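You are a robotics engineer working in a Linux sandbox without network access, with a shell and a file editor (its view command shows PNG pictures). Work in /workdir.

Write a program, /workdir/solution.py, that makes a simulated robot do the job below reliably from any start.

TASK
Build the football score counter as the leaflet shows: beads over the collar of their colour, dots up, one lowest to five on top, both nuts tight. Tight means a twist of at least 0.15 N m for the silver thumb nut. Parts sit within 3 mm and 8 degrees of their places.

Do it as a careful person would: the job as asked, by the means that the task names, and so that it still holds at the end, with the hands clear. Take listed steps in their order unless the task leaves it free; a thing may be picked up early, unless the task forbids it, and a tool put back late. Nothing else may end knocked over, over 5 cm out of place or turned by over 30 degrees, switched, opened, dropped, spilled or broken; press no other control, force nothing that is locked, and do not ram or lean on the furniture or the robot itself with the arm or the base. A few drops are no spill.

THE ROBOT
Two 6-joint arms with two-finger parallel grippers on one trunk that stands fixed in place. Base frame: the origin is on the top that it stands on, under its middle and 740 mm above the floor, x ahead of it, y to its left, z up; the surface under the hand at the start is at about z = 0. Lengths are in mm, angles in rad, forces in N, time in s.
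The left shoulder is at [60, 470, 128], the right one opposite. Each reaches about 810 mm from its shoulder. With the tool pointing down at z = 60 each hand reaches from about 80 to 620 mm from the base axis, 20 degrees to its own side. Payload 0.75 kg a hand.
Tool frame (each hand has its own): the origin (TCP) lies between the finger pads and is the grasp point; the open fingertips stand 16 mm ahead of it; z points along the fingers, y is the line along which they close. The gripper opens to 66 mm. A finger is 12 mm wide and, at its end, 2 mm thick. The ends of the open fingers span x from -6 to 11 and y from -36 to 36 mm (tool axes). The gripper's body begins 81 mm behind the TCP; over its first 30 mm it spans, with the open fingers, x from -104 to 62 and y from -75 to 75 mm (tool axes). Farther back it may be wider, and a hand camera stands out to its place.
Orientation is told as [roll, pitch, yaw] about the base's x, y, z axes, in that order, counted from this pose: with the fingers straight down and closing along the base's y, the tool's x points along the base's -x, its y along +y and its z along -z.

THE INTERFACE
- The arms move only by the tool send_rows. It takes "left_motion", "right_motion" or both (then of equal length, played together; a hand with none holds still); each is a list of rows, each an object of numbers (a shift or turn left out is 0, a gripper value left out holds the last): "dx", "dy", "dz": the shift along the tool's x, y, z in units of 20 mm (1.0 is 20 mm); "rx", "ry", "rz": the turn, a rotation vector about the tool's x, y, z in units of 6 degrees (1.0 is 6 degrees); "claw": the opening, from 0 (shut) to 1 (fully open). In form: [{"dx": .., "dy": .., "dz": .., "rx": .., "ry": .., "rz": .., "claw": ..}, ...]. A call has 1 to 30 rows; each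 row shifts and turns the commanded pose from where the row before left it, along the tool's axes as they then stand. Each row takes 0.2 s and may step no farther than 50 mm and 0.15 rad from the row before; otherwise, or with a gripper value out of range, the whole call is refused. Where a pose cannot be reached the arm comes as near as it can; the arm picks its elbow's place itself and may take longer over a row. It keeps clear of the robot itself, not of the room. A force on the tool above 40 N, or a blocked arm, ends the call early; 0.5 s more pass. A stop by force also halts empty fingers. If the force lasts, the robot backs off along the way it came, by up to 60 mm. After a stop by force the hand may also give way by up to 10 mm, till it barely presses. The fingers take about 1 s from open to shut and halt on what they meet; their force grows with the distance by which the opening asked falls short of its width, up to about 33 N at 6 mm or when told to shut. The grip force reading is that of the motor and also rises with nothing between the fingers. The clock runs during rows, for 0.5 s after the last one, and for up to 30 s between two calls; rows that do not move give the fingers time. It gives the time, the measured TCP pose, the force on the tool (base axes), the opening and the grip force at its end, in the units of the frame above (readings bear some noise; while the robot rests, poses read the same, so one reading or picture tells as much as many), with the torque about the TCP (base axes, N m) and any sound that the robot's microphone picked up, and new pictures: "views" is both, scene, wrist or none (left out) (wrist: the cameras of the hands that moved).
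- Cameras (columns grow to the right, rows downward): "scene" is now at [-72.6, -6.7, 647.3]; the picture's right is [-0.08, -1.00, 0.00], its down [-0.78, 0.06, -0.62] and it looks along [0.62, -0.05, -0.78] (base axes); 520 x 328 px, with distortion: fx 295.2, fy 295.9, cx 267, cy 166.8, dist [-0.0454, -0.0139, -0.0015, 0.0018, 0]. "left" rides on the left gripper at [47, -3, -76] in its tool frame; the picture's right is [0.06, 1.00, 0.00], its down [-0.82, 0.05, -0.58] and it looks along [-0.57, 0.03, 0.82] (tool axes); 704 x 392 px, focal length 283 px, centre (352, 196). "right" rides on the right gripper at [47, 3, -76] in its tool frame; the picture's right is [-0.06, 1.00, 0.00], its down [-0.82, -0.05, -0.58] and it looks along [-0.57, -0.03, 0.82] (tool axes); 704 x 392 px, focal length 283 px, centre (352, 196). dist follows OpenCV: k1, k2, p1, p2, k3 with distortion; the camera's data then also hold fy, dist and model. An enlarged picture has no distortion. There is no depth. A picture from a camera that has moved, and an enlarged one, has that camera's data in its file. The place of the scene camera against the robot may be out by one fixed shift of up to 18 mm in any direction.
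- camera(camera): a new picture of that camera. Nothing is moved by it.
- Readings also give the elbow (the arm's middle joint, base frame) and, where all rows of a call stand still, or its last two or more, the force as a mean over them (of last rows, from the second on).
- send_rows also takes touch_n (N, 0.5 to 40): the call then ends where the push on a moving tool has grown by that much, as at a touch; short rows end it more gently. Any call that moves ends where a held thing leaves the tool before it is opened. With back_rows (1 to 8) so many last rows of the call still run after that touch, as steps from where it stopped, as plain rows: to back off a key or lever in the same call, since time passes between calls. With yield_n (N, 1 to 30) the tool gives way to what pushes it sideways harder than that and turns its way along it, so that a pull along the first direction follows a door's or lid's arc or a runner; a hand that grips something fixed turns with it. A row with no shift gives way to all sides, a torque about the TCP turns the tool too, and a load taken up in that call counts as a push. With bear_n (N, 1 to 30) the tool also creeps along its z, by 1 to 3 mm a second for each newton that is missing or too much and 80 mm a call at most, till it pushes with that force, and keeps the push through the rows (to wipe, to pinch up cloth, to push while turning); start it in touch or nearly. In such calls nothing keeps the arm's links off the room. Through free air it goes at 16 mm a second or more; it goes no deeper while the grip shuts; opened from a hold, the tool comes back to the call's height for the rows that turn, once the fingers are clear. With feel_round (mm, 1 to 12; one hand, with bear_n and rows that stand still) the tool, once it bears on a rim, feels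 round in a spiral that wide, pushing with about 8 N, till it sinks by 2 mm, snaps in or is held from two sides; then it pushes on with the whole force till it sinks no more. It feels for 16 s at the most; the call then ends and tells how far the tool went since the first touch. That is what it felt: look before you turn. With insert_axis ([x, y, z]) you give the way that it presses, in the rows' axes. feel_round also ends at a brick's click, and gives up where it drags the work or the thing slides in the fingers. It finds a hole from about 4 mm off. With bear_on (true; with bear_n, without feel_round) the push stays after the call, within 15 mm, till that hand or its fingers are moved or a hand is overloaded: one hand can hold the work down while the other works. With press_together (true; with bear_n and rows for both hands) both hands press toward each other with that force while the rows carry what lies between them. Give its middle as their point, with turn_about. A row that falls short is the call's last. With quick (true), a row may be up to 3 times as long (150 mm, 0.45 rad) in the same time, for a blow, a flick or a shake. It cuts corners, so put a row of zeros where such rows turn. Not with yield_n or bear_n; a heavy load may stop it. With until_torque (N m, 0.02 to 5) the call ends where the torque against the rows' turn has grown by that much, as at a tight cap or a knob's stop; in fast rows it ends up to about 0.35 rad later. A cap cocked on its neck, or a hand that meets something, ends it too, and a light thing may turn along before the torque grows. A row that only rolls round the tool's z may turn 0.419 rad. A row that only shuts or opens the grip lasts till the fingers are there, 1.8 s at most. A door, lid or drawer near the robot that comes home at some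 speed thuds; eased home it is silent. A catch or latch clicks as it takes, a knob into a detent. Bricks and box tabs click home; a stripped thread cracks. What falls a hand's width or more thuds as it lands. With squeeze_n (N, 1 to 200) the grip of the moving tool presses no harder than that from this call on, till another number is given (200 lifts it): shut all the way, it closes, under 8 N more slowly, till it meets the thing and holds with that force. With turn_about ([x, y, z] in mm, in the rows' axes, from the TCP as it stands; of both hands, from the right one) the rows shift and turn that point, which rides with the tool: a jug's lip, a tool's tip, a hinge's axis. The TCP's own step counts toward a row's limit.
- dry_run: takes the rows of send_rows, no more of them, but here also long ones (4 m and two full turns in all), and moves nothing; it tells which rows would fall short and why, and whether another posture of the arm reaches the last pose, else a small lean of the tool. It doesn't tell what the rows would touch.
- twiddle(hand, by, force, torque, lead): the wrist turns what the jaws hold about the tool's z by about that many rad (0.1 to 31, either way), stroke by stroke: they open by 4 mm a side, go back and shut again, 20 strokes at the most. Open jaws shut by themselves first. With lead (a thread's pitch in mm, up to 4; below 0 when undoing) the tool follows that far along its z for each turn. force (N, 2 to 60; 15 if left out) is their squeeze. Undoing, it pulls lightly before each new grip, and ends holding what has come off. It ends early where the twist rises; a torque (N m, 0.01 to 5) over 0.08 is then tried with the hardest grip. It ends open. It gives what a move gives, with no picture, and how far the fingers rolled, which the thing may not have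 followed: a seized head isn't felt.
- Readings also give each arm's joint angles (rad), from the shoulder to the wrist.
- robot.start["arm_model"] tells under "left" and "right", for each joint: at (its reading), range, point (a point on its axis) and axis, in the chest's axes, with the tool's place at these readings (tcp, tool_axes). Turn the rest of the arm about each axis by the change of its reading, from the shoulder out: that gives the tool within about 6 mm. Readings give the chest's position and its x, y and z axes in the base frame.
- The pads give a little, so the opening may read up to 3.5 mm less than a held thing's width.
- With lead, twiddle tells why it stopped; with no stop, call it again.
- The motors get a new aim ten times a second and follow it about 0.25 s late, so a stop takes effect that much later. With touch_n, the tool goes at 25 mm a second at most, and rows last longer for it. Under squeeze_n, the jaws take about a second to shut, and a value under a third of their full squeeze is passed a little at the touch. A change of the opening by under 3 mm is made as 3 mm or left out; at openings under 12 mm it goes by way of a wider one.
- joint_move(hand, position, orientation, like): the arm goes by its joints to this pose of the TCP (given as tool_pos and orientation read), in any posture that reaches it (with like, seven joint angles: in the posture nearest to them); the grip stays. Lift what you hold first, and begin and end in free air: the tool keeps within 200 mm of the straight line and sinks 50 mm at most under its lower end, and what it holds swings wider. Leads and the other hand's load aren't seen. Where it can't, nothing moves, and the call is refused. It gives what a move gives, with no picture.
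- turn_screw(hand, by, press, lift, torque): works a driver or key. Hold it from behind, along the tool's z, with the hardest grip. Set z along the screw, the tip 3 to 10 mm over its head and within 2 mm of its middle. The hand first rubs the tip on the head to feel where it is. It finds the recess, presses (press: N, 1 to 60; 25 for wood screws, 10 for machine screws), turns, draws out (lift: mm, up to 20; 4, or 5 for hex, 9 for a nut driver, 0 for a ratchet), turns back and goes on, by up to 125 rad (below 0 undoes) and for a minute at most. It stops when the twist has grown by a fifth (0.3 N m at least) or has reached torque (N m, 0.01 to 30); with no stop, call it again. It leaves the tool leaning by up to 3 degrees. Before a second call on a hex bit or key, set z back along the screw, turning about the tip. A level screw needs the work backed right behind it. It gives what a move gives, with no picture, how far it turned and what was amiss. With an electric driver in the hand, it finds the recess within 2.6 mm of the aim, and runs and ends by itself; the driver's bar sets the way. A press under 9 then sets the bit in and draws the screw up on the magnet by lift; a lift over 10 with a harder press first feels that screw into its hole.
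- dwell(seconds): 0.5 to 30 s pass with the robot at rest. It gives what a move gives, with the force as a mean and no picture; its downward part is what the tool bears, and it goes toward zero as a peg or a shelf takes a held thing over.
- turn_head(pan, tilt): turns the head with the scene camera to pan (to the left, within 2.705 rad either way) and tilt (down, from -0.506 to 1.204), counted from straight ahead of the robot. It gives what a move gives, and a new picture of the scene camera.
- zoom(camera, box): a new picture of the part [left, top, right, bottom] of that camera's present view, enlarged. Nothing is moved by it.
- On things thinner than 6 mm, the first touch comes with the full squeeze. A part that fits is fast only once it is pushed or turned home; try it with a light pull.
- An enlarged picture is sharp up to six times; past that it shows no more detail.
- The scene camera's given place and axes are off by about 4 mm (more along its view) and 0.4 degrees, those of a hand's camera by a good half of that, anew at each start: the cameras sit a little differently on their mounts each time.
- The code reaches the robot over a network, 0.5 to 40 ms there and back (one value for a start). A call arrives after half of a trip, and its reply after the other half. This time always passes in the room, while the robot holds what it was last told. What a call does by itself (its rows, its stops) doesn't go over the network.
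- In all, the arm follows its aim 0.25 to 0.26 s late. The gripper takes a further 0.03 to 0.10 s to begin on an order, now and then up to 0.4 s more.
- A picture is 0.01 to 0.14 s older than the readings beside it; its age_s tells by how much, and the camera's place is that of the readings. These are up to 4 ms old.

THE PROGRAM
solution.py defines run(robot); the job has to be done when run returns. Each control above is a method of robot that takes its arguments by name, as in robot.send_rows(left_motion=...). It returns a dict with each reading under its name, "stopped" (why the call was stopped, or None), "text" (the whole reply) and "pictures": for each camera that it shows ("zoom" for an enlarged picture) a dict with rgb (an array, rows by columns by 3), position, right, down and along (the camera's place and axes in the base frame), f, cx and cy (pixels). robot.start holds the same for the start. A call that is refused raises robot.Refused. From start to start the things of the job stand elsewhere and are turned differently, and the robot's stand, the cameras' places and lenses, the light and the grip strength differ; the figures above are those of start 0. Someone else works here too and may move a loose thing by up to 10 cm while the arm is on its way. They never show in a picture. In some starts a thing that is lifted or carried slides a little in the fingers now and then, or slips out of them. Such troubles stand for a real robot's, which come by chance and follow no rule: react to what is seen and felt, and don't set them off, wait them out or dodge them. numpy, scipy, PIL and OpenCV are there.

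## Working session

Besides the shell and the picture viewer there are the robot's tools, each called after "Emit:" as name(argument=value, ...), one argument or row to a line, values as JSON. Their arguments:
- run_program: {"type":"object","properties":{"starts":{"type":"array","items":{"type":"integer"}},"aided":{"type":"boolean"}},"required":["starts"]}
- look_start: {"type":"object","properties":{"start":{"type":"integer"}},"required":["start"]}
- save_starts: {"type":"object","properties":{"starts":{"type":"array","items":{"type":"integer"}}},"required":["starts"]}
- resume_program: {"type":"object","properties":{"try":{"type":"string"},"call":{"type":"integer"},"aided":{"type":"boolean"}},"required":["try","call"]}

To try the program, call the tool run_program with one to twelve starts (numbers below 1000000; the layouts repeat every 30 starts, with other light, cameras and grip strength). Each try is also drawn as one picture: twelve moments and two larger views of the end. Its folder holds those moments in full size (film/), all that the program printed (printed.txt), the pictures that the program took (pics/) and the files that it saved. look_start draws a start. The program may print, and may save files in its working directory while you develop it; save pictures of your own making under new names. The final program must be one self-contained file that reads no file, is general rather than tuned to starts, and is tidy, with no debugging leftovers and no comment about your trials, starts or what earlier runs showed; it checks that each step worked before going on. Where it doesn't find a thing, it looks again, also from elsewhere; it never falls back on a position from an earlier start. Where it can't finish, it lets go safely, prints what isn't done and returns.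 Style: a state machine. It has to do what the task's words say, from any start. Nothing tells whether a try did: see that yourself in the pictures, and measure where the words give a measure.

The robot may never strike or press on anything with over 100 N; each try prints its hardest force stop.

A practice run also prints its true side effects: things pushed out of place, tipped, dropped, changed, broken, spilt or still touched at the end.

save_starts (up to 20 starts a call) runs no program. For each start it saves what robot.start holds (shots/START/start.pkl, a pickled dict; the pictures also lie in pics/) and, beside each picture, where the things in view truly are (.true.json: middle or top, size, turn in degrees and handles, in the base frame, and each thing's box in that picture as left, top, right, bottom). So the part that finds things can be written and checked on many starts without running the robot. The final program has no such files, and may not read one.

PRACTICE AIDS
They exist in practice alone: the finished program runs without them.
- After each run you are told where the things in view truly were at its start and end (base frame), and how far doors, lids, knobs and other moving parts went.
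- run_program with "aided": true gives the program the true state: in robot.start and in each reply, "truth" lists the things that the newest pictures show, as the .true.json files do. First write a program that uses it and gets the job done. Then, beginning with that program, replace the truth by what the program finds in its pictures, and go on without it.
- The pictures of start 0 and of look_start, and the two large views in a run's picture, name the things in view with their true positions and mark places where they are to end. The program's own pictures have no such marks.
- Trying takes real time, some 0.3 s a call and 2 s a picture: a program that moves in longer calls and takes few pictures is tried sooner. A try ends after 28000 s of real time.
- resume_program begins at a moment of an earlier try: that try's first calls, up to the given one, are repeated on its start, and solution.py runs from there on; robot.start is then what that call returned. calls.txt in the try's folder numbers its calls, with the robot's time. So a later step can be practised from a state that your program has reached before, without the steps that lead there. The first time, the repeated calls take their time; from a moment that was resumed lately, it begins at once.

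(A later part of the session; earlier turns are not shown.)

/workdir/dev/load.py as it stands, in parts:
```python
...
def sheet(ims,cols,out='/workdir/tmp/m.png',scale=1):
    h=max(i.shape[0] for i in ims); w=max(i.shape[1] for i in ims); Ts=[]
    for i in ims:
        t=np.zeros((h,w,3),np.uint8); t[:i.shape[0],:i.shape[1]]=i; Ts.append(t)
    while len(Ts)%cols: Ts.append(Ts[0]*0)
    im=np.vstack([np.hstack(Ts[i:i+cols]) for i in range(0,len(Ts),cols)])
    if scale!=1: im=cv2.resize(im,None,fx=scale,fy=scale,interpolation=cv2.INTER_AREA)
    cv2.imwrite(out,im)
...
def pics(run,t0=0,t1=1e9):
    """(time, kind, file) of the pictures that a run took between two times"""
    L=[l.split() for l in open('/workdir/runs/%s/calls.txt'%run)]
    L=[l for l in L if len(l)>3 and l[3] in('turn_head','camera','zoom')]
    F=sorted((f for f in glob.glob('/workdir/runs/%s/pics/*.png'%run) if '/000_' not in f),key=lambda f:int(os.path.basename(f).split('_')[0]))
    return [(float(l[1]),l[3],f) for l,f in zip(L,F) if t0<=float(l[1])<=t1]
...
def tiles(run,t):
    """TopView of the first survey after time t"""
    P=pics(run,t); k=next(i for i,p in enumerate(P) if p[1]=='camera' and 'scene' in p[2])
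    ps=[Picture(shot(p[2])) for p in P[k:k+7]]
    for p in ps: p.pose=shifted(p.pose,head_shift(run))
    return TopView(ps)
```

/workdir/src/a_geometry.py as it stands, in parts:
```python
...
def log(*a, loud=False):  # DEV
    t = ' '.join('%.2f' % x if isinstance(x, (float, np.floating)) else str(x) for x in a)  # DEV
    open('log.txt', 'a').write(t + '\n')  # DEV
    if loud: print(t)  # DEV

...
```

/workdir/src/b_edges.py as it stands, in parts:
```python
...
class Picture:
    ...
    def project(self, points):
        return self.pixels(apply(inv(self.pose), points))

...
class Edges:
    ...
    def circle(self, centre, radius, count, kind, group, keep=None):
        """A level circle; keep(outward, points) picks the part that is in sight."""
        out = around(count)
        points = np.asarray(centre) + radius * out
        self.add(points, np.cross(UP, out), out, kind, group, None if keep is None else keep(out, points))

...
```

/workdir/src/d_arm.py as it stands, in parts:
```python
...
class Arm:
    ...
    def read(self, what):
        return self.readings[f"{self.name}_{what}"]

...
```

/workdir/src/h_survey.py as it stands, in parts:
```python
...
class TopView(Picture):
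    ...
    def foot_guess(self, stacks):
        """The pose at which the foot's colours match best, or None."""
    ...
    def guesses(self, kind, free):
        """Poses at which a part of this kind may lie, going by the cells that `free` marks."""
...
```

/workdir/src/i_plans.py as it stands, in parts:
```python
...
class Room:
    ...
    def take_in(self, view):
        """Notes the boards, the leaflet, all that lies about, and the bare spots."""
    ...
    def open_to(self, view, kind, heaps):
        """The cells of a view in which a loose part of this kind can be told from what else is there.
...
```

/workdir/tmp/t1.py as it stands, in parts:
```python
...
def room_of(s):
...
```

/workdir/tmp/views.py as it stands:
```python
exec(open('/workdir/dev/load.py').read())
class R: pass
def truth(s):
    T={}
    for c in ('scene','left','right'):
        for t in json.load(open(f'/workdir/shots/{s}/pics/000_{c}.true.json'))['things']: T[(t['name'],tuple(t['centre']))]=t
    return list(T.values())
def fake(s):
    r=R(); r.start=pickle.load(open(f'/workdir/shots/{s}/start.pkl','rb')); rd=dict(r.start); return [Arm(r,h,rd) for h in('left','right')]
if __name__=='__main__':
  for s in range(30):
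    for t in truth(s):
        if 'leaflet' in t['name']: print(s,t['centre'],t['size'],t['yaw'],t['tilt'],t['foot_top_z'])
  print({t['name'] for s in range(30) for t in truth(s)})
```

```bash
cd /workdir && grep -n -B22 -A3 "REPLY 746" runs/029_start96/log.txt | cut -c1-170; echo; grep -n -B14 -A4 "REPLY 108" runs/029_start97/log.txt | cut -c1-170; echo;  grep -n -B10 -A12 "TROUBLE 168" runs/029_start109/log.txt | cut -c1-170; echo; grep -n -B10 -A12 "TROUBLE 431" runs/029_start110/log.txt | cut -c1-170
```

```text
347-  scene foot [ 0.13 -0.    0.63] [ 0.06 -0.22 -0.01] [0.82 0.   0.87 0.92]
348-706 FIND_PART
349-  seen nut 0 [211.   257.21  15.32] tilt 1.23 q 0.74
350-706 CHOOSE_GRASP
351-  plan a thumb nut [210.   256.34  17.44] tilt 0.00 left cost 19.80 hold [ 0.    0.   12.37] [ -0.    0.  -57.3]
352-706 PICK
353-  close a thumb nut by [ 1.51 -4.59 -5.69] tilt 14.23 turned 14.23 q 0.51
354-  close a thumb nut by [-1.59  3.04  5.96] tilt 0.71 turned 13.69 q 0.67
355-  miss [ 0.78 -0.8  -1.72] [ 0.47 -0.3   0.14]
356-  close a thumb nut by [0.12 0.07 0.23] tilt 0.19 turned 0.37 q 0.50
357-  hold [-0.15  0.15 11.78] axis [  0.23  -0.33 -57.29] open 27.10 force 29.30
358-720 AIM
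359-  close a thumb nut by [0.45 0.55 0.19] tilt 0.80 turned 0.78 q 0.70
360-  hold [-0.85  0.01 11.58] axis [  0.23  -0.33 -57.29] open 26.10 force 29.00
361-  foot by [-0.63 -1.77  0.01] 0.59 [ 0.36  0.    0.75  0.87 42.    0.   19.   30.  ]
362-  fit red cost 19.79 lowest 178.40 [-1.21  0.31  1.23  0.    1.6  -2.3 ]
363-  over [-0.54  0.64]
364-  settle 2 True [ 0.24  0.19 -0.03]
365-733 START_NUT
366-  set [-0.33  0.11  1.57] [5.1, -12.9, 7.7]
367-  turned [-1.63  1.31  1.75] [1.8, -5.1, 1.4]
368-741 RUN_DOWN
369:REPLY 746.10 left None thud
370-  close a thumb nut by [ 6.99 -3.77  0.59] tilt 12.65 turned 11.51 q 0.08
371-TROUBLE 746 RUN_DOWN a thumb nut the nut is not on its rod
372-746 RECOVER

24-  miss [-1.33 -0.46 -1.85] [-0.66  0.16  0.76]
25-  close the red bead 1 by [0.12 0.33 0.31] tilt 0.66 turned 0.46 q 0.83
26-  hold [ 1.76 -0.37 10.59] axis [-33.9   -0.19 -46.19] open 30.20 force 32.80
27-85 AIM
28-  close the red bead 1 by [ 0.04 -0.3   0.06] tilt 0.21 turned 0.34 q 0.79
29-  hold [ 1.57 -0.13 10.65] axis [-33.62  -0.19 -46.39] open 30.20 force 32.50
30-  foot by [-0.71 -0.75  0.6 ] 0.01 [  0.75   0.46   0.     0.   100.    20.     0.     0.  ]
31-  fit red cost 38.36 lowest 106.00 [-0.95  0.69  0.73 -0.6   1.55  1.27]
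32-  over [1.12 0.81]
33-  settle 3 True [ 0.38 -0.06 -0.98]
34-98 THREAD
35-  down 173.00 [0.75 0.24 3.89] [-9.9, 13.6, -5.1]
36-  down 150.40 [0.51 0.5  4.67] [-9.5, 11.5, -3.4]
37-  down 107.00 [0.89 0.64 0.25] [1.5, -2.8, 3.7]
38:REPLY 108.60 left None thud
39-111 SURVEY
40-  scene foot [0.61 0.89 0.17] [ 0.29 -0.18  0.02] [0.79 0.55 0.87 0.9 ]
41-  rim red 1 48 0.73
42-116 FIND_PART

56-152 AIM
57-  close the blue bead 1 by [-0.35 -0.1  -0.27] tilt 0.40 turned 0.61 q 0.52
58-  hold [ 3.16 -0.88 12.03] axis [-23.43   0.2  -52.28] open 30.60 force 28.00
59-  foot by [0.08 0.17 0.27] -0.21 [  0.8    0.56   0.74   0.86 100.    79.    21.     6.  ]
60-  fit blue cost 9.24 lowest 65.50 [-1.07 -0.06  1.77 -0.29  1.11  0.76]
61-  over [0.39 0.22]
62-160 THREAD
63-  down 173.00 [0.52 1.48 0.53] [-0.2, -1.9, 5.0]
64-  down 150.40 [-0.04 -0.2   1.96] [0.0, -2.5, 4.7]
65-  down 66.50 [ 0.03 -2.87  7.93] [-0.6, 6.2, 25.9]
66:TROUBLE 168 THREAD the blue bead 1 the blue bead 1 does not go down
67-168 RECOVER
68-173 SURVEY
69-  scene foot [ 0.9  -0.52 -0.09] [-0.37 -0.38 -0.13] [0.79 0.61 0.93 0.95]
70-178 AIM
71-  close the blue bead 1 by [0.09 0.59 0.54] tilt 0.91 turned 0.69 q 0.70
72-  hold [ 3.42 -0.59 11.32] axis [-24.05   0.09 -52.  ] open 30.40 force 28.30
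73-  foot by [ 0.6  -1.13 -0.44] 0.40 [ 0.87  0.55  0.87  0.93 50.   59.   27.   17.  ]
74-  fit blue cost 10.76 lowest 65.50 [-1.17 -0.11  1.83 -0.06  0.99  0.15]
75-  over [-1.16  0.97]
76-  settle 1 True [ 0.24 -0.46 -0.08]
77-187 THREAD
78-  down 173.00 [0.41 0.75 0.74] [1.0, 0.2, 4.0]

208-414 AIM
209-  close the blue bead 4 by [0.21 0.07 0.  ] tilt 0.09 turned 0.09 q 0.82
210-  hold [-1.76 -0.31 10.03] axis [-12.57   0.47 -55.9 ] open 30.40 force 31.00
211-  foot by [ 1.    0.4  -0.84] -0.03 [ 0.73  0.59  0.91  0.93 50.   48.   21.    7.  ]
212-  fit blue cost 7.26 lowest 90.37 [ 1.16  0.67  0.65 -0.12  1.63  0.6 ]
213-  over [ 1.81 -1.39]
214-  settle 2 True [ 0.3   0.16 -0.19]
215-425 THREAD
216-  down 173.00 [-0.29 -0.94 -1.8 ] [-2.1, -5.3, 0.1]
217-  down 150.40 [-0.99 -0.51 12.73] [2.2, 6.7, 20.2]
218:TROUBLE 431 THREAD the blue bead 4 the blue bead 4 does not go down
219-431 RECOVER
220-434 SURVEY
221-  scene foot [-1.22 -0.34  0.31] [ 0.12 -0.11 -0.05] [0.81 0.73 0.96 0.95]
222-438 AIM
223-  close the blue bead 4 by [-0.16  1.25 -1.91] tilt 2.87 turned 3.26 q 0.89
224-  hold [-2.48  0.13 12.16] axis [-15.71   0.17 -55.1 ] open 29.90 force 31.30
225-  foot by [-1.13 -0.67 -0.58] -0.05 [ 0.69  0.72  0.94  0.91 50.   48.   23.   11.  ]
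226-  fit blue cost 10.46 lowest 118.79 [ 1.1   0.55  0.87  0.04  1.45 -0.13]
227-  over [-0.54 -0.24]
228-446 THREAD
229-  down 173.00 [-0.46 -0.28  0.85] [9.9, 18.2, 4.2]
230-  down 150.40 [-0.54 -0.27  0.06] [2.2, 4.8, 5.5]
```

```bash
cd /workdir && grep -h -A1 "^  set " runs/02[89]*/log.txt | grep -v "^--" | sed 's/\] \[.*/]/' | paste - - | cut -c1-100; grep -h -B0 -A4 "  dragged" runs/02[89]*/log.txt | grep "dragged\|scene foot" | cut -c1-120;  grep -h "  shift" runs/02[89]*/log.txt | cut -c1-120
```

```text
  set [-0.27  0.06 -2.24]	  turned [-0.47  0.35 -3.28]
  set [ 0.37  0.22 -2.56]	  turned [-0.49  0.73 -4.03]
  set [ 0.28 -0.03 -1.43]	  turned [-1.41  1.51 -1.45]
  set [ 0.2  -0.01 -0.57]	  turned [-0.67  0.53  0.23]
  set [-0.31  0.33 -2.08]	  turned [-0.65  0.27 -3.37]
  set [-0.32  0.22 -1.38]	  turned [-0.69 -0.49 -2.38]
  set [-0.1   0.26 -1.44]	  turned [-1.03  0.66 -2.4 ]
  set [-0.41  0.15 -0.94]	  turned [-0.59  0.49 -1.86]
  set [-0.57  0.28 -2.58]	  turned [-0.26  0.04 -3.54]
  set [-0.8   0.38 -2.07]	  turned [-0.79 -0.08 -2.37]
  set [-0.17  0.35 -1.92]	  turned [ 0.05 -0.18 -2.67]
  set [-1.07  0.18 -2.08]	  turned [-1.19  0.55 -3.28]
  set [ 0.87  1.02 -1.27]	  turned [ 1.72  1.69 -2.19]
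  set [ 0.47  1.06 -1.05]	  turned [ 0.73  2.85 -1.37]
  set [-0.68 -0.19 -1.27]	  turned [-0.75 -1.14 -1.44]
  set [-0.18  0.2  -1.28]	  turned [ 0.69 -0.43 -2.17]
  set [ 0.02  0.46 -2.46]	  turned [-0.71  0.21 -3.55]
  set [-0.19  0.42 -2.28]	  turned [-1.19  0.   -2.88]
  set [-0.55 -0.24 -1.43]	  turned [-0.15  1.04 -1.91]
  set [-0.12  0.16 -1.25]	  turned [-1.12  1.7  -1.83]
  set [-0.5   0.41 -2.19]	  turned [-0.89 -1.42 -2.53]
  set [-0.27  0.59 -1.46]	  turned [ 0.43  1.32 -2.  ]
  set [-0.59 -0.   -1.72]	  turned [-0.12 -0.38 -2.73]
  set [-0.6  -0.25 -1.7 ]	  turned [ 0.66 -2.7  -2.11]
  set [ 0.3   0.31 -1.48]	  turned [-1.05  2.23 -0.69]
  set [-0.11 -0.05 -0.58]	  turned [-0.14  0.82 -1.08]
  set [-0.33  0.11  1.57]	  turned [-1.63  1.31  1.75]
  set [ 0.05  0.15 -1.29]	  turned [-0.24  0.38 -1.96]
  set [ 0.21  0.82 -2.82]	  turned [-1.65  2.56 -2.92]
  set [-0.4  -0.33 -1.87]	  turned [ 0.36 -0.54 -4.27]
  set [-0.68 -0.62 -1.55]	  turned [-0.87 -2.69 -1.61]
  set [ 0.23  0.22 -0.97]	  turned [-0.6   0.7  -1.94]
  set [-0.23  0.11 -2.78]	  turned [-0.34 -0.53 -3.55]
  set [-1.03 -0.09 -2.12]	  turned [-3.11 -1.39 -3.52]
  dragged [94.17 27.31 -1.29] [13.4, -11.0, -2.4]
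  scene foot [ 0.52  7.26 -0.08] [ -0.32  -0.47 -14.5 ] [0.8  0.62 0.94 0.96]
  dragged [-58.63   2.73   1.21] [-2.5, -1.1, 6.1]
  scene foot [-0.37  4.31  0.22] [ 0.14 -0.14 -1.58] [0.82 0.69 0.96 0.97]
  dragged [-26.94 -28.09   1.1 ] [6.6, -6.1, 8.5]
  scene foot [ 1.2  -4.   -0.01] [-0.01 -0.34  6.64] [0.72 0.77 0.8  0.95]
  dragged [ 53.37 -13.17  -1.61] [-2.5, 4.0, 2.8]
  scene foot [ 0.21 -0.77 -0.37] [ 0.06 -0.44  1.88] [0.46 0.27 0.16 0.44]
  scene foot [1.01 0.05 0.59] [-0.06 -0.49  2.08] [0.75 0.59 0.93 0.97]
  dragged [ -7.97 -13.23   1.99] [-1.2, -1.5, 4.4]
  scene foot [ 2.66 -3.62  0.3 ] [-0.26 -0.36 -3.26] [0.8  0.79 0.86 0.96]
  dragged [-56.31 -25.24   1.01] [-5.4, 2.6, 2.9]
  scene foot [ 2.71  6.67 -0.72] [ 0.18 -0.69 -5.5 ] [0.85 0.66 0.92 0.97]
  shift [-40.    32.     0.42] right red [323.52  -4.45  97.93] lean 40.00 9.02
  shift [-16.    40.     0.28] left blue [368.94   4.99  97.93] lean 40.00 9.09
  shift [48.    8.   -0.14] left blue [138.71  89.35  72.4 ] lean 60.00 9.87
  shift [8.   8.   0.14] left blue [188.61 104.26  97.93] lean 40.00 9.60
  shift [8.   0.   0.14] left blue [188.59 111.19  97.93] lean 40.00 9.60
  shift [8.   0.   0.14] left blue [188.68 111.55  97.93] lean 40.00 9.60
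  shift [8.   0.   0.14] left blue [188.5  112.11  97.93] lean 40.00 9.60
  shift [8.   0.   0.14] left blue [188.53 112.62  97.93] lean 40.00 9.61
  shift [8.   0.   0.14] left blue [188.41 113.07  97.93] lean 40.00 9.61
  shift [8.   0.   0.14] left blue [188.51 113.57  97.93] lean 40.00 9.61
  shift [8.   0.   0.14] left blue [188.69 114.23  97.93] lean 40.00 9.61
  shift [8.   0.   0.14] left blue [188.44 115.48  97.93] lean 40.00 9.61
  shift [8.   0.   0.14] left blue [188.57 116.14  97.93] lean 40.00 9.61
  shift [8.   0.   0.14] left blue [188.9  117.18  97.93] lean 40.00 9.62
  shift [8.   0.   0.14] left blue [188.89 115.75 147.93] lean 40.00 11.58
  shift [48.    0.   -0.14] left blue [225.15  49.51  97.93] lean 40.00 9.53
  shift [-16.    32.     0.14] right blue [327.69  -7.79  97.93] lean 40.00 8.98
  shift [-8. 16.  0.] right blue [331.19  17.63  97.93] lean 40.00 9.02
  shift [-8.    8.    0.14] right blue [334.94  25.74  97.93] lean 40.00 8.75
  shift [90.8  24.33] [78.79  5.59  0.71] left red [175.54  37.79  97.93] lean 40.00 6.69
  shift [-51.8    4.53] [-42.7   -5.04   0.42] left blue [368.41  30.97  97.93] lean 40.00 4.98
  shift [-28.28 -28.28] [-29.46 -20.18  -0.26] left red [388.61 -36.99  97.93] lean 40.00 4.61
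  shift [ 56.02 -15.01] [55.85 -9.37 -0.18] left blue [224.09  50.25  97.93] lean 40.00 5.50
  shift [ -9.18 -13.11] [ -4.82 -11.08  -0.15] right red [281.04  -0.67  97.93] lean 40.00 5.30
  shift [-52.57 -24.51] [-34.55 -17.     0.62] left blue [343.97   3.97  97.93] lean 40.00 5.27
```

```bash
cd /workdir && grep -h "scene foot\|twists\|START_NUT" runs/029_start97/log.txt | tail -12 | cut -c1-200;  grep -h "scene foot\|twists\|START_NUT" runs/029_start98/log.txt | tail -9 | cut -c1-200; python - <<'EOF'
import glob,re
out=[]
for f in sorted(glob.glob('/workdir/runs/02[89]*/log.txt')):
    L=open(f).read().split('\n'); last=None
    for l in L:
        if l.startswith('  foot by'): last=l
        if l.startswith('  set '):
            v=re.findall(r'\[(.*?)\]',last); out.append((float(v[1].split()[0]),int(float(v[1].split()[4])),float(re.findall(r'\[(.*?)\]',l)[0].split()[2])))
print(sorted(out))
EOF
```

```text
  scene foot [ 0.56 -0.51  0.32] [ 0.29 -0.19  0.01] [0.79 0.62 0.86 0.94]
  scene foot [0.3  2.65 0.42] [ 0.27 -0.26 -0.45] [0.65 0.24 0.91 0.91]
  scene foot [-0.07  0.12  0.6 ] [ 0.27 -0.26 -0.13] [0.84 0.68 0.91 0.92]
  scene foot [-0.03  0.12  0.55] [ 0.27 -0.26 -0.12] [0.84 0.69 0.91 0.92]
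623 START_NUT
  twists [0.25 0.27 0.23 0.18 0.15 0.12 0.18 0.19 0.34 0.32] F [0.1, -4.5, 5.1]
  scene foot [-4.6  -1.6  -0.53] [ -0.28  -0.33 -10.31] [0.27 0.38 0.23 0.5 ]
  scene foot [ 3.93 -3.47  0.36] [ 0.31 -0.2  -4.42] [0.88 0.62 0.89 0.92]
  scene foot [ 0.64 -0.29  0.46] [ 0.27 -0.22  0.23] [0.87 0.67 0.9  0.92]
860 START_NUT
  twists [0.19 0.26 0.29 0.23 0.23 0.13 0.09 0.11 0.18 0.29 0.36 0.37] F [4.6, 7.6, 8.5]
  scene foot [ 1.23 -0.28  0.67] [ 0.31 -0.17 -1.13] [0.   0.65 0.9  0.92]
  scene foot [-0.34 -0.8   0.37] [-0.24 -0.29 -0.76] [0.79 0.67 0.79 0.93]
  scene foot [-0.69  0.52  0.2 ] [-0.28 -0.35 -0.46] [0.57 0.35 0.78 0.92]
562 START_NUT
  twists [0.16 0.17 0.15 0.15 0.16 0.13 0.09 0.13 0.22 0.2  0.23 0.23 0.28 0.27 0.3  0.27 0.26 0.26 0.23 0.07 0.08 0.12] F [-2.3, -3.5, 0.8]
  scene foot [ 8.78 -1.55  0.2 ] [ -0.27  -0.37 -13.94] [0.77 0.68 0.86 0.92]
  scene foot [ 0.17 -0.1   0.3 ] [-0.3  -0.36 -0.02] [0.79 0.7  0.86 0.91]
792 START_NUT
  twists [0.12 0.12 0.18 0.19 0.26 0.26 0.27 0.32 0.35] F [0.4, -1.9, 2.9]
  scene foot [ 0.32 -0.11 -0.04] [-0.29 -0.35  2.37] [0.   0.65 0.84 0.91]
[(0.34, 42, -1.05), (0.36, 42, 1.57), (0.5, 67, -1.27), (0.57, 42, -2.12), (0.58, 42, -2.07), (0.58, 42, -0.94), (0.61, 42, -1.46), (0.61, 42, -1.44), (0.63, 42, -2.82), (0.63, 42, -2.78), (0.67, 42, -2.46), (0.68, 42, -2.08), (0.69, 42, -1.38), (0.69, 42, -0.57), (0.7, 42, -2.19), (0.7, 42, -1.92), (0.71, 42, -2.56), (0.72, 42, -2.28), (0.72, 42, -2.08), (0.72, 42, -1.28), (0.73, 42, -2.24), (0.74, 42, -0.97), (0.74, 84, -2.58), (0.74, 84, -1.55), (0.75, 42, -1.29), (0.75, 84, -1.48), (0.76, 42, -1.43), (0.77, 42, -1.87), (0.8, 42, -1.72), (0.8, 42, -1.25), (0.8, 84, -1.27), (0.8, 84, -0.58), (0.81, 42, -1.7), (0.82, 60, -1.43)]
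```

```bash
cd /workdir && cat src/f_foot.py; sed -n 1,114p src/c_shapes.py
```

```text
# ---------------------------------------------------------------- finding the foot, calibrating on it


def colour_mask(picture, colour):
    _, a, b = np.moveaxis(picture.lab, -1, 0)
    return (a > 20) & (a > 0.9 * b) if colour == "red" else b < -12


def blobs(mask, least):
    """Centres and areas of the patches of a mask that have at least so many pixels."""
    count, _, stats, centres = cv2.connectedComponentsWithStats(mask.astype(np.uint8))
    return [(centres[k], stats[k, 4]) for k in range(1, count) if stats[k, 4] >= least]


def standing(x, y, yaw):
    return pose(spin(2, yaw), [x, y, 0])


def yaw_of(where):
    return float(np.arctan2(where[1, 0], where[0, 0]))


def fit_foot(picture, whole, guess, leeway):
    """Fits the base of the foot's shape, seeks the rods' ends from there, and fits the whole."""
    pixel = picture.f / 283
    base = fit_shape(picture, functools.partial(whole, tips=False), guess, leeway, [8 * pixel, 4 * pixel, 3])
    doubt = np.linalg.inv(base.information / 16 + np.diag(np.asarray(leeway, float) ** -2))
    ends = whole(apply(inv(base.pose), picture.eye))
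    high = (ends.points[:, 2] > 100) & picture.shows(picture.project(apply(base.pose, ends.points)))
    if high.sum() < 10:
        return base
    ends.points, ends.tangents = ends.points[high], ends.tangents[high]
    poses, off, pitch = spread_poses(base.pose, doubt, picture, ends.points, 1.5 * pixel)
    best = poses[np.argmax(score_poses(picture, ends, poses, max(1, round(pitch / 2))) - 0.005 * off ** 2)]
    return fit_shape(picture, whole, guess, leeway, [3 * pixel, 2 * pixel, 3], best)


def aim_at_collars(picture, guess):
    """The guess of the foot, swung round the camera onto the likeliest pair of red and blue patches."""
    red, blue = (picture.project(apply(guess, rod + UP * COLLAR_TOP)) for rod in RODS.values())
    least = 0.04 * norm(red - blue) ** 2
    pairs = itertools.product(*[[centre for centre, _ in blobs(colour_mask(picture, c), least)] for c in RODS])
    pair = min(pairs, key=lambda p: norm(p[0] - red) + norm(p[1] - blue) + 3 * norm(p[0] - p[1] - red + blue),
               default=(red, blue))
    turn = swing(picture.ray((red + blue) / 2), picture.ray((pair[0] + pair[1]) / 2))
    return pose(turn @ guess[:3, :3], picture.eye + turn @ (guess[:3, 3] - picture.eye))


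class Sighting:
    """The foot as one picture of a hand's camera showed it."""

    def __init__(self, arm, picture, fit):
        self.arm, self.read_tool = arm, picture.read_tool
        self.seen = inv(picture.pose) @ fit.pose
        lever = np.eye(6)
        lever[:3, 3:] = np.cross(np.eye(3), fit.pose[:3, 3] - picture.eye).T
        noise = np.linalg.inv(fit.information) + lever @ np.diag(np.repeat([0.25, 0.07 * RAD], 3) ** 2) @ lever.T
        self.weight = np.linalg.inv(np.linalg.cholesky(noise))

    def miss(self, faults, foot):
        tool = self.arm.linkage.tool(self.arm.true_posture(self.read_tool, faults))
        return self.weight @ gap(tool @ self.arm.mount(faults) @ self.seen, foot)


def solve_faults(arms, sightings, foot):
    """Finds the arms' faults and the foot's pose from the sightings. Tells how far each one is off."""
    place = np.r_[foot[:2, 3], yaw_of(foot)]

    def unpack(values):
        faults = FAULTS_MEAN + FAULTS_SPREAD * values[3:].reshape(len(arms), -1)
        return dict(zip(arms, faults)), standing(*(place + values[:3] * [15, 15, 0.03]))

    def misses(values):
        faults, where = unpack(values)
        each = np.array([s.miss(faults[s.arm], where) for s in sightings])
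        return each / (1 + (each ** 2).mean(1, keepdims=True) / 9) ** 0.25

    first = np.r_[0, 0, 0, np.concatenate([(arm.faults - FAULTS_MEAN) / FAULTS_SPREAD for arm in arms])]
    result = least_squares(lambda values: np.r_[misses(values).ravel(), values], first, max_nfev=12, ftol=1e-4)
    faults, where = unpack(result.x)
    for arm in arms:
        arm.faults = faults[arm]
    return where, np.sqrt((misses(result.x) ** 2).mean(1))


def view_postures(arm, target, blocks, distances, room=FAR):
    """Free postures that show a point between the fingers, from many sides."""
    outward = np.arctan2(*(target - arm.linkage.shoulder)[1::-1])
    in_tool = swing(unit(arm.lens[:3, :3] @ [0, -0.27, 1]), UP)
    tools = []
    for lean, aside, roll, distance in itertools.product((10, 25, 40, 60), (-40, -20, 0, 20, 40),
                                                         range(-120, 121, 30), distances):
        sight = spin(2, outward) @ spin(0, aside * RAD) @ spin(1, -lean * RAD) @ TOOL_DOWN
        turn = sight @ spin(2, roll * RAD) @ in_tool
        tools.append(pose(turn, target - distance * sight[:, 2] - turn @ arm.lens[:3, 3]))
    postures = arm.linkage.posture(tools)
    postures = postures[arm.linkage.allows(postures, 0.05) & (postures[:, 2] < 2.3) & (np.abs(postures[:, 5]) < 2)]
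    return postures[clearance(arm, postures, blocks, FULL_OPENING, 16) >= room]


def varied(postures, count):
    """So many of the postures, as unlike as can be, in an order that is quick to go through."""
    scaled = postures * [1, 1.5, 1.5, 1.5, 1.5, 0.8]
    picks = [np.argmin(postures[:, 5])]
    while len(picks) < min(count, len(postures)):
        picks.append(np.argmax(np.linalg.norm(scaled[:, None] - scaled[picks], axis=2).min(1)))
    order = min(itertools.permutations(picks), key=lambda p: np.abs(np.diff(postures[list(p)], axis=0)).max(1).sum())
    return postures[list(order)]


# ---------------------------------------------------------------- the shapes of the parts

# The foot's frame lies on the table under its middle; x points from the red rod to the blue one.
FOOT_HALF, FOOT_HEIGHT = np.array([60.0, 41.0]), 19.7
COLLAR_RADIUS, COLLAR_TOP, PILE_BASE = 22.17, 23.5, 25.0
RODS = {"red": np.array([-32.0, 0, 0]), "blue": np.array([32.0, 0, 0])}
ROD_RADIUS, SHOULDER, THREAD_RADIUS, ROD_TOP = 4.96, 164.4, 3.0, 187.0
BEAD_RADIUS, BEAD_HEIGHT = 16.0, 18.0
BAR_HALF = np.array([60.0, 18.0, 7.0])
BAR_TOP = SHOULDER + 2 * BAR_HALF[2]
NUT_RADIUS, NUT_HEIGHT = 14.3, 19.0


def foot_shape(eye, stacks, barred, nuts, tips):
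    """Edges of the foot with the beads, the bar and the nuts that it carries; without `tips`, of its base alone."""
    edges = Edges()
    for axis, side in itertools.product((0, 1), (-1, 1)):
        out, along = side * np.eye(3)[axis], np.eye(3)[1 - axis] * (FOOT_HALF[1 - axis] - 4)
        beyond = eye @ out - FOOT_HALF[axis]
        if beyond < 0 or beyond > 0.5 * eye[2]:
            middle = out * FOOT_HALF[axis] + UP * (FOOT_HEIGHT - 0.2 if beyond < 0 else 2.35)
            edges.line(middle - along, middle + along, out, int(FOOT_HALF[1 - axis] / 2), ANY, "box")
    piles = {colour: PILE_BASE + count * BEAD_HEIGHT for colour, count in stacks.items()}
    for colour, rod in RODS.items():
        edges.circle(rod + UP * COLLAR_TOP, COLLAR_RADIUS, 48, RED if colour == "red" else BLUE, "collar")
        if tips:
            edges.flanks(eye, rod, ROD_RADIUS, max(60, piles[colour] + 4), SHOULDER - 2, 24, ANY, "rod")
        if tips and colour not in nuts:
            bare = BAR_TOP if barred else SHOULDER
            edges.flanks(eye, rod, THREAD_RADIUS, bare + 1.5, ROD_TOP - 2, 8 if barred else 12, ANY, "tip")
            edges.circle(rod + UP * SHOULDER, ROD_RADIUS, 24, ANY, "shoulder")
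            edges.circle(rod + UP * (ROD_TOP - 1.29), 2.9, 20, ANY, "tip", lambda out, _: out @ (eye - rod) < 0)
            edges.circle(rod + UP * ROD_TOP, 1.98, 16, ANY, "tip")

    def in_sight(points, groups):
        seen = np.ones(len(points), bool)
        for colour, rod in RODS.items():
            own = np.linalg.norm((points - rod)[:, :2], axis=1) < 5.5
            seen &= own | ~behind_cylinder(eye, points, rod, ROD_RADIUS + 1, 0, ROD_TOP)
            seen &= (groups != "shoulder") | ~behind_cylinder(eye, points, rod, 3.3, SHOULDER, ROD_TOP)
            if stacks[colour]:
                seen &= ~behind_cylinder(eye, points, rod, BEAD_RADIUS + 1.5, COLLAR_TOP, piles[colour])
            if colour in nuts:
                seen &= ~behind_cylinder(eye, points, rod, NUT_RADIUS + 1, BAR_TOP, BAR_TOP + NUT_HEIGHT)
        for level in SHOULDER + BAR_HALF[2] * np.arange(3) if barred else ():
            crossing = points + (eye - points) * (level - points[:, 2:]) / (eye[2] - points[:, 2:])
            seen &= (points[:, 2] > level) | np.any(np.abs(crossing[:, :2]) > BAR_HALF[:2] + 2, 1)
        return seen

    return edges.done(in_sight)


# The frames of the loose parts lie in their middles, with z toward the dots or the nut's head.
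BEAD_CORNERS = np.concatenate([radius * around(64) + side * level * UP for side in (-1, 1)
                               for radius, level in ((BEAD_RADIUS, 7.0), (15.52, 7.8), (14.6, 9.0))])
BORE_RADIUS, DOT_RING, DOT_RADIUS = 5.63, 10.53, 2.73
NUT_CORE, NUT_RIB, NUT_NECK, BOSS_RADIUS = 13.63, 0.7, -2.76, 7.33


def bead_shape(eye, colour, dots=0):
    edges, side = Edges(), unit(eye)[2]
    edges.outline(eye, BEAD_CORNERS, 72, RED if colour == "red" else BLUE, "outline")
    if abs(side) > 0.25:
        edges.circle(np.sign(side) * 8.35 * UP, BORE_RADIUS, 32, ANY, "hole", lambda out, _: out @ unit(eye) < 0.55)
    for k in range(dots if side > 0.25 else 0):
        edges.circle(DOT_RING * heading(2 * np.pi * k / dots) + 9.23 * UP, DOT_RADIUS, 14, DARKER, "dots")
    return edges.done()


def nut_shape(eye, ribs=False):
    """Edges of a nut: with `ribs` exact, else smooth and with the streaks that the ribs mirror."""
    edges, side = Edges(), unit(eye)[2]
    top, neck, bottom, boss, core = NUT_HEIGHT / 2, NUT_NECK, -NUT_HEIGHT / 2, BOSS_RADIUS, NUT_CORE
    marks = [(0, 1, 0), (0.25, 0.5, -0.6), (0.5, 0, 0), (0.75, 0.5, 0.6)] if ribs else [(0, 0.3, 0), (0.5, 0.3, 0)]
    for level, way in ((top, 1), (neck, -1)):
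        facing = way * (eye[2] - level) > 0
        for phase, height, slope in marks:
            out = around(24) @ spin(2, (phase - 0.5) * np.pi / 12).T
            points = (core + height * NUT_RIB) * out + (level - way * (0.55 if height else 0.15)) * UP
            edges.add(points, unit(np.cross(UP, out) + slope * out), out, ANY, "rim" if facing else "wall",
                      None if facing else ((eye - points) * out).sum(1) > 0)
    if abs(side) < 0.95:
        edges.flanks(eye, 0 * UP, core + 0.8 * NUT_RIB, neck + 0.5, top - 0.5, int(7 - 5 * side ** 2), ANY, "wall")
        edges.flanks(eye, 0 * UP, boss, bottom + 0.5, neck - 0.5, 4, ANY, "boss")
    edges.circle(bottom * UP, boss - 0.2, 32, ANY, "boss",
                 lambda out, points: (eye[2] < bottom) | (((eye - points) * out).sum(1) > 0))
    if abs(side) > 0.2:
        edges.circle((top - 0.4 if side > 0 else bottom + 1) * UP, 3.37, 32, LIGHTER, "hole")
    if not ribs:
        out = around(24)
        edges.add(core * out + (neck + top) / 2 * UP, UP, out, ANY, "streaks", out @ unit(eye) > 0.4)
        if abs(side) > 0.4:
            edges.add(10.5 * out + (top if side > 0 else neck) * UP, out, np.cross(UP, out), ANY, "streaks")

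    def in_sight(points, groups):
        return np.where(groups == "boss", ~behind_cylinder(eye, points, 0 * UP, NUT_RADIUS, neck, top),
                        (groups == "hole") | ~behind_cylinder(eye, points, 0 * UP, boss, bottom, neck))

    return edges.done(in_sight)


def bar_shape(eye):
    edges, half = Edges(), BAR_HALF - 0.22
    for axis, a, b in itertools.product(range(3), (-1, 1), (-1, 1)):
        along, first, second = np.roll(np.eye(3), -axis, 0) * [[1], [a], [b]]
        middle = (first + second) * half
        facing = [(eye - middle) @ normal > 0 for normal in (first, second)]
        if any(facing):
            edges.line(middle - along * (half - 1.5), middle + along * (half - 1.5), second if facing[0] else first,
                       int(half[axis] / 3) + 1, ANY, "crease" if all(facing) else "outline")
    for rod in RODS.values() if abs(unit(eye)[2]) > 0.3 else ():
        edges.circle(rod + np.sign(eye[2]) * 6.5 * UP, 3.7, 16, LIGHTER, "hole")
    return edges.done()
```

```bash
cd /workdir && cat > tmp/t6.py <<'EOF'
exec(open('/workdir/dev/load.py').read())
run='029_start113'
P=pics(run,940,949)+pics(run,970,977)+pics(run,826,832)[:0]
P=[p for p in P if p[1]=='zoom']
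print([(p[0],os.path.basename(p[2])) for p in P])
Q=[p for p in pics(run,829,835) if p[1]=='zoom']; print(len(Q))
ims=[cv2.imread(p[2]) for p in P[:3]]+[cv2.imread(Q[7][2])]
sheet(ims,2,scale=0.7)
EOF
python tmp/t6.py; sed -n 378,387p runs/029_start113/log.txt
```

```text
[(946.0, '762_zoom.png'), (947.9, '764_zoom.png'), (975.9, '780_zoom.png')]
8
  seen nut 0 [196.52 157.93  15.13] tilt 86.23 q 0.00
  seen nut 0 [112.77  40.58  18.53] tilt 124.05 q 0.26
  seen nut 0 [151.55 154.96  16.42] tilt 68.02 q 0.21
  seen nut 0 [392.47 143.92 -13.71] tilt 116.53 q 0.22
  seen nut 0 [214.26 174.67  15.33] tilt 72.42 q 0.00
  seen nut 0 [ 408.87 -159.06   15.37] tilt 60.62 q 0.57
  seen nut 0 [ 466.37 -176.51   21.52] tilt 96.63 q 0.37
  seen nut 0 [ 403.69 -165.05   24.61] tilt 60.58 q 0.46
829 CHOOSE_GRASP
TROUBLE 829 CHOOSE_GRASP a thumb nut a thumb nut cannot be taken where it lies
```

View /workdir/tmp/m.png

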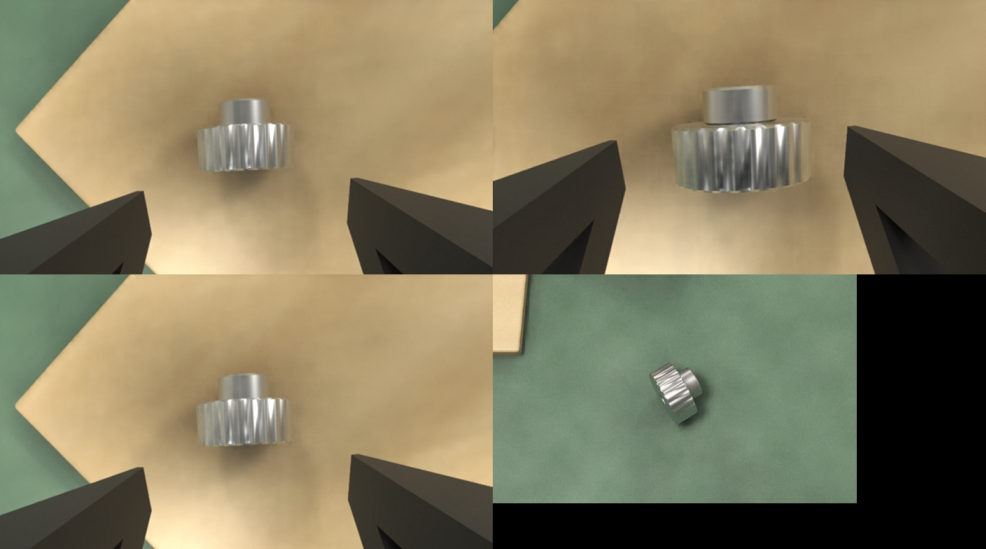

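```bash
cd /workdir && cat > tmp/t6.py <<'EOF'
exec(open('/workdir/tmp/t1.py').read().split("\nif __name__=='__main__':\n  for s")[0])
run='029_start113'
room=room_of(23); room.stacks=dict(red=5,blue=5); room.barred=True; room.nuts=['red']
print([l for l in open('/workdir/runs/%s/log.txt'%run) if 'off' in l or 'shift' in l])
v=tiles(run,829); room.foot=v.foot_guess(room.stacks); print(room.foot[:2,3]); room.take_in(v)
free=room.open_to(v,'nut',0)
im=v.rgb[:,:,::-1].copy(); im2=im.copy(); im2[~free]//=2; im2[v.foreign&free]=(255,0,255)
for g in v.guesses('nut',free):
    p=v.project(g[:3,3]); cv2.circle(im2,tuple(int(x) for x in p),12,(0,255,255),1)
sheet([im[60:480,140:740],im2[60:480,140:740]],2)
EOF
python tmp/t6.py
```

```text
['  off [0.65 0.81 0.8  0.84 0.18 0.57 0.78 1.85 0.74 0.46] shift [-1.7   8.98 -0.9 ] foot [191.68  45.31] 6.86\n', '  shift [ 56.02 -15.01] [55.85 -9.37 -0.18] left blue [224.09  50.25  97.93] lean 40.00 5.50\n']
[252.  51.]
```

View /workdir/tmp/m.png

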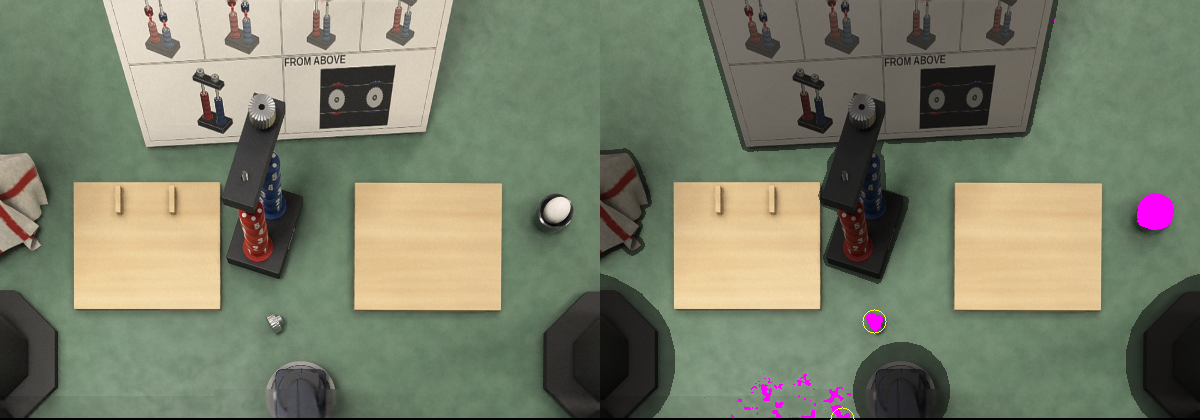

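```bash
cd /workdir && sed -n 95,276p src/b_edges.py
```

```text
    def add(self, points, tangents, outward, kind, group, keep=None):
        rows = np.concatenate(np.broadcast_arrays(points, tangents, outward), 1)
        rows = rows if keep is None else rows[keep]
        self.parts.append((rows, kind, group))

    def circle(self, centre, radius, count, kind, group, keep=None):
        """A level circle; keep(outward, points) picks the part that is in sight."""
        out = around(count)
        points = np.asarray(centre) + radius * out
        self.add(points, np.cross(UP, out), out, kind, group, None if keep is None else keep(out, points))

    def line(self, a, b, outward, count, kind, group):
        share = (np.arange(count)[:, None] + 0.5) / count
        self.add(a + (b - a) * share, unit(b - a), outward, kind, group)

    def flanks(self, eye, centre, radius, low, high, count, kind, group):
        """The two outlines of an upright cylinder."""
        to_eye = (eye - centre) * [1, 1, 0]
        cos = radius / max(norm(to_eye), 1e-6)
        if cos < 0.8:
            for side in (-1, 1):
                out = cos * unit(to_eye) + side * np.sqrt(1 - cos * cos) * np.cross(UP, unit(to_eye))
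                foot = np.asarray(centre) * [1, 1, 0] + radius * out
                self.line(foot + low * UP, foot + high * UP, out, count, kind, group)

    def outline(self, eye, corners, count, kind, group):
        """The outline of the convex body that has these corners."""
        seen = (corners - eye) @ swing(UP, -eye)
        flat = seen[:, :2] / seen[:, 2:]
        loop = cv2.convexHull(flat.astype(np.float32), returnPoints=False).ravel()
        loop = np.r_[loop, loop[0]]
        way = np.r_[0, np.cumsum(np.linalg.norm(np.diff(flat[loop], axis=0), axis=1))]
        before, points, after = (np.stack([np.interp((np.arange(count) + lag) / count % 1, way / way[-1], values)
                                           for values in corners[loop].T], 1) for lag in (0.2, 0.5, 0.8))
        self.add(points, unit(after - before), unit(points - corners.mean(0)), kind, group)

    def done(self, keep=None):
        rows = np.concatenate([p[0] for p in self.parts])
        self.kind = np.concatenate([np.full(len(p[0]), p[1]) for p in self.parts])
        self.group = np.concatenate([np.full(len(p[0]), p[2]) for p in self.parts])
        if keep is not None:
            mask = keep(rows[:, :3], self.group)
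            rows, self.kind, self.group = rows[mask], self.kind[mask], self.group[mask]
        self.points, self.tangents, self.outward = rows[:, :3], rows[:, 3:6], rows[:, 6:]
        return self


def behind_cylinder(eye, points, centre, radius, low, high):
    """Which points an upright cylinder hides from the eye."""
    way = eye - points
    rise = np.where(np.abs(way[:, 2]) < 1e-6, 1e-6, way[:, 2])
    first, last = np.sort(np.stack([low - points[:, 2], high - points[:, 2]]) / rise, 0).clip(0, 1)
    offset = (np.asarray(centre) - points)[:, :2]
    nearest = np.clip((offset * way[:, :2]).sum(1) / ((way[:, :2] ** 2).sum(1) + 1e-9), first, last)
    return (last > first) & (np.linalg.norm(way[:, :2] * nearest[:, None] - offset, axis=1) < radius)


def edge_normals(picture, seen, edges):
    """Pixels and outward normals of edges whose shape stands at `seen` in the camera's frame."""
    points = apply(seen, edges.points)
    pixels = picture.pixels(points)
    along = unit(picture.pixels(points + 0.1 * edges.tangents @ seen[:3, :3].T) - pixels)
    normals = np.stack([along[:, 1], -along[:, 0]], 1)
    out = picture.pixels(points + 0.1 * edges.outward @ seen[:3, :3].T) - pixels
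    return pixels, normals * np.where((normals * out).sum(1) < 0, -1, 1)[:, None]


def edge_profiles(picture, pixels, normals, kinds, reach):
    """The strength of the wanted colour change along each normal, and the offsets in pixels."""
    step = 0.5 if reach <= 6 else 1.0
    offsets = np.arange(-np.ceil(reach) - 4, np.ceil(reach) + 4.01, step)
    line = pixels[:, None] + offsets[None, :, None] * normals[:, None]
    aside = normals[:, None, ::-1] * [1, -1]
    colours = sum(picture.sample(line + shift * aside) for shift in (-1.5, -0.5, 0.5, 1.5)) / 4
    change = ndimage.gaussian_filter1d(colours, 1.0 / step, axis=1, order=1) / step
    strength = np.where((kinds == ANY)[:, None], np.linalg.norm(change * CHROMA_WEIGHT, axis=2),
                        np.einsum("nsc,nc->ns", change, EDGE_COLOUR[kinds]))
    keep = np.abs(offsets) <= reach + 1
    return (strength * picture.shows(line))[:, keep].clip(0), offsets[keep]


def edge_candidates(strength, offsets, most=4):
    """Offsets and weights (0 to 1) of the strongest peaks of each profile."""
    left, mid, right = strength[:, :-2], strength[:, 1:-1], strength[:, 2:]
    height = np.where((mid > left) & (mid >= right) & (left > 0) & (right > 0), mid, 0)
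    best = np.argsort(-height, axis=1)[:, :most]
    left, mid, right, height = (np.take_along_axis(a, best, 1) for a in (left, mid, right, height))
    fine = 0.5 * (left - right) / np.minimum(left - 2 * mid + right, -1e-6)
    where = offsets[1:-1][best] + fine.clip(-0.5, 0.5) * (offsets[1] - offsets[0])
    power = np.maximum(height - 0.7, 0) ** 2
    return where, power / (power + 2.0 ** 2) * (0.5 + 0.5 * height / (height[:, :1] + 1e-6))


def score_poses(picture, edges, poses, blur):
    """How well each of these poses (base frame) lays the edges onto edges of the picture."""
    seen = (inv(picture.pose) @ np.asarray(poses)).astype(np.float32)
    turn = seen[:, :3, :3].transpose(0, 2, 1)
    points = edges.points.astype(np.float32) @ turn + seen[:, None, :3, 3]
    pixels = picture.pixels(points)
    tangents = edges.tangents.astype(np.float32) @ turn
    u, v = np.moveaxis(tangents[..., :2] * points[..., 2:] - points[..., :2] * tangents[..., 2:], -1, 0)
    grain = picture.sample(pixels, picture.grain(blur))
    match = (grain[..., 0] * (v * v - u * u) - grain[..., 1] * 2 * u * v) / (u * u + v * v + 1e-9)
    return (match * picture.shows(pixels)).mean(1)


def spread_poses(centre, covariance, picture, points, pitch, sigmas=3.0, most=3000):
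    """A grid of poses round `centre`, so fine that the points' pixels move by about `pitch`."""
    root = np.linalg.cholesky(covariance)
    base = picture.project(apply(centre, points))
    moves = np.stack([(picture.project(apply(nudged(centre, 0.01 * step), points)) - base).ravel() * 100
                      for step in root.T], 1) / np.sqrt(len(points))
    _, sizes, ways = np.linalg.svd(moves, full_matrices=False)
    while True:
        counts = np.floor(sigmas * sizes / pitch + 0.5).astype(int)
        if np.prod(2 * counts + 1.0) <= 2 * most:
            break
        pitch *= 1.15
    grid = np.array(list(itertools.product(*[np.arange(-n, n + 1) * pitch / max(s, 1e-9)
                                             for n, s in zip(counts, sizes)])))
    grid = grid[np.linalg.norm(grid, axis=1) <= sigmas]
    steps = grid @ ways @ root.T
    poses = np.tile(np.eye(4), (len(steps), 1, 1))
    poses[:, :3, :3] = Rotation.from_rotvec(steps[:, 3:]).as_matrix() @ centre[:3, :3]
    poses[:, :3, 3] = centre[:3, 3] + steps[:, :3]
    return poses, np.linalg.norm(grid, axis=1), pitch


class Fit:
    """A shape's pose as fitted to a picture, with the share of each edge group that was found."""

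    def __init__(self, where, information, edges, support):
        self.pose, self.information = where, information
        self.edges, self.support = edges, support

    def found(self, *groups):
        """(mean support, number of points in sight) of these groups, or of all."""
        mask = np.isfinite(self.support)
        if groups:
            mask &= np.isin(self.edges.group, groups)
        return (float(self.support[mask].mean()) if mask.any() else 0.0), int(mask.sum())

    def quality(self):
        """The mean support, lessened where few points are in sight."""
        support, count = self.found()
        return support * count / (count + 10)


def fit_shape(picture, shape, guess, leeway, reaches, begin=None):
    """Refines the pose `guess` (base frame) of shape(eye) -> Edges in a picture.

    leeway is the spread of the guess: six sigmas (mm, rad) or a covariance.
    reaches lists how far edges are sought in each round, in pixels."""
    leeway = np.asarray(leeway, float)
    prior = np.diag(leeway ** -2) if leeway.ndim == 1 else np.linalg.inv(leeway)
    to_camera, where = inv(picture.pose), guess if begin is None else begin
    for reach in reaches:
        edges = shape(apply(inv(where), picture.eye))
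        pixels, normals = edge_normals(picture, to_camera @ where, edges)
        use = picture.shows(pixels, 3) & (edges.group != "streaks")
        support = np.full(len(use), np.nan)
        if use.sum() < 8:
            return Fit(where, prior, edges, support)
        pixels, normals, points = pixels[use], normals[use], edges.points[use]
        offsets, weights = edge_candidates(*edge_profiles(picture, pixels, normals, edges.kind[use], reach))
        for width in np.geomspace(0.6 * reach, max(0.2 * reach, 0.6), 5):
            arms = points @ where[:3, :3].T
            seen = apply(to_camera, arms + where[:3, 3])
            misses = offsets - ((picture.pixels(seen) - pixels) * normals).sum(1, keepdims=True)
            shares = weights * np.exp(-0.5 * (misses / width) ** 2)
            trust = shares.sum(1) / (shares.sum(1) + 0.15)
            miss = (shares * misses).sum(1) / (shares.sum(1) + 1e-9)
            depth = np.maximum(seen[:, 2:], 1.0)
            slope = picture.f / depth * np.c_[normals, -(normals * seen[:, :2] / depth).sum(1)]
            slope = slope @ to_camera[:3, :3]
            jacobian = np.c_[slope, np.cross(arms, slope)]
            weighted = jacobian.T * trust / (2.0 * width) ** 2
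            information = weighted @ jacobian + prior
            where = nudged(where, np.linalg.solve(information, weighted @ miss + prior @ gap(where, guess)))
        support[use] = (weights * np.exp(-0.5 * (misses / 1.2) ** 2)).max(1)
    return Fit(where, information, edges, support)
```

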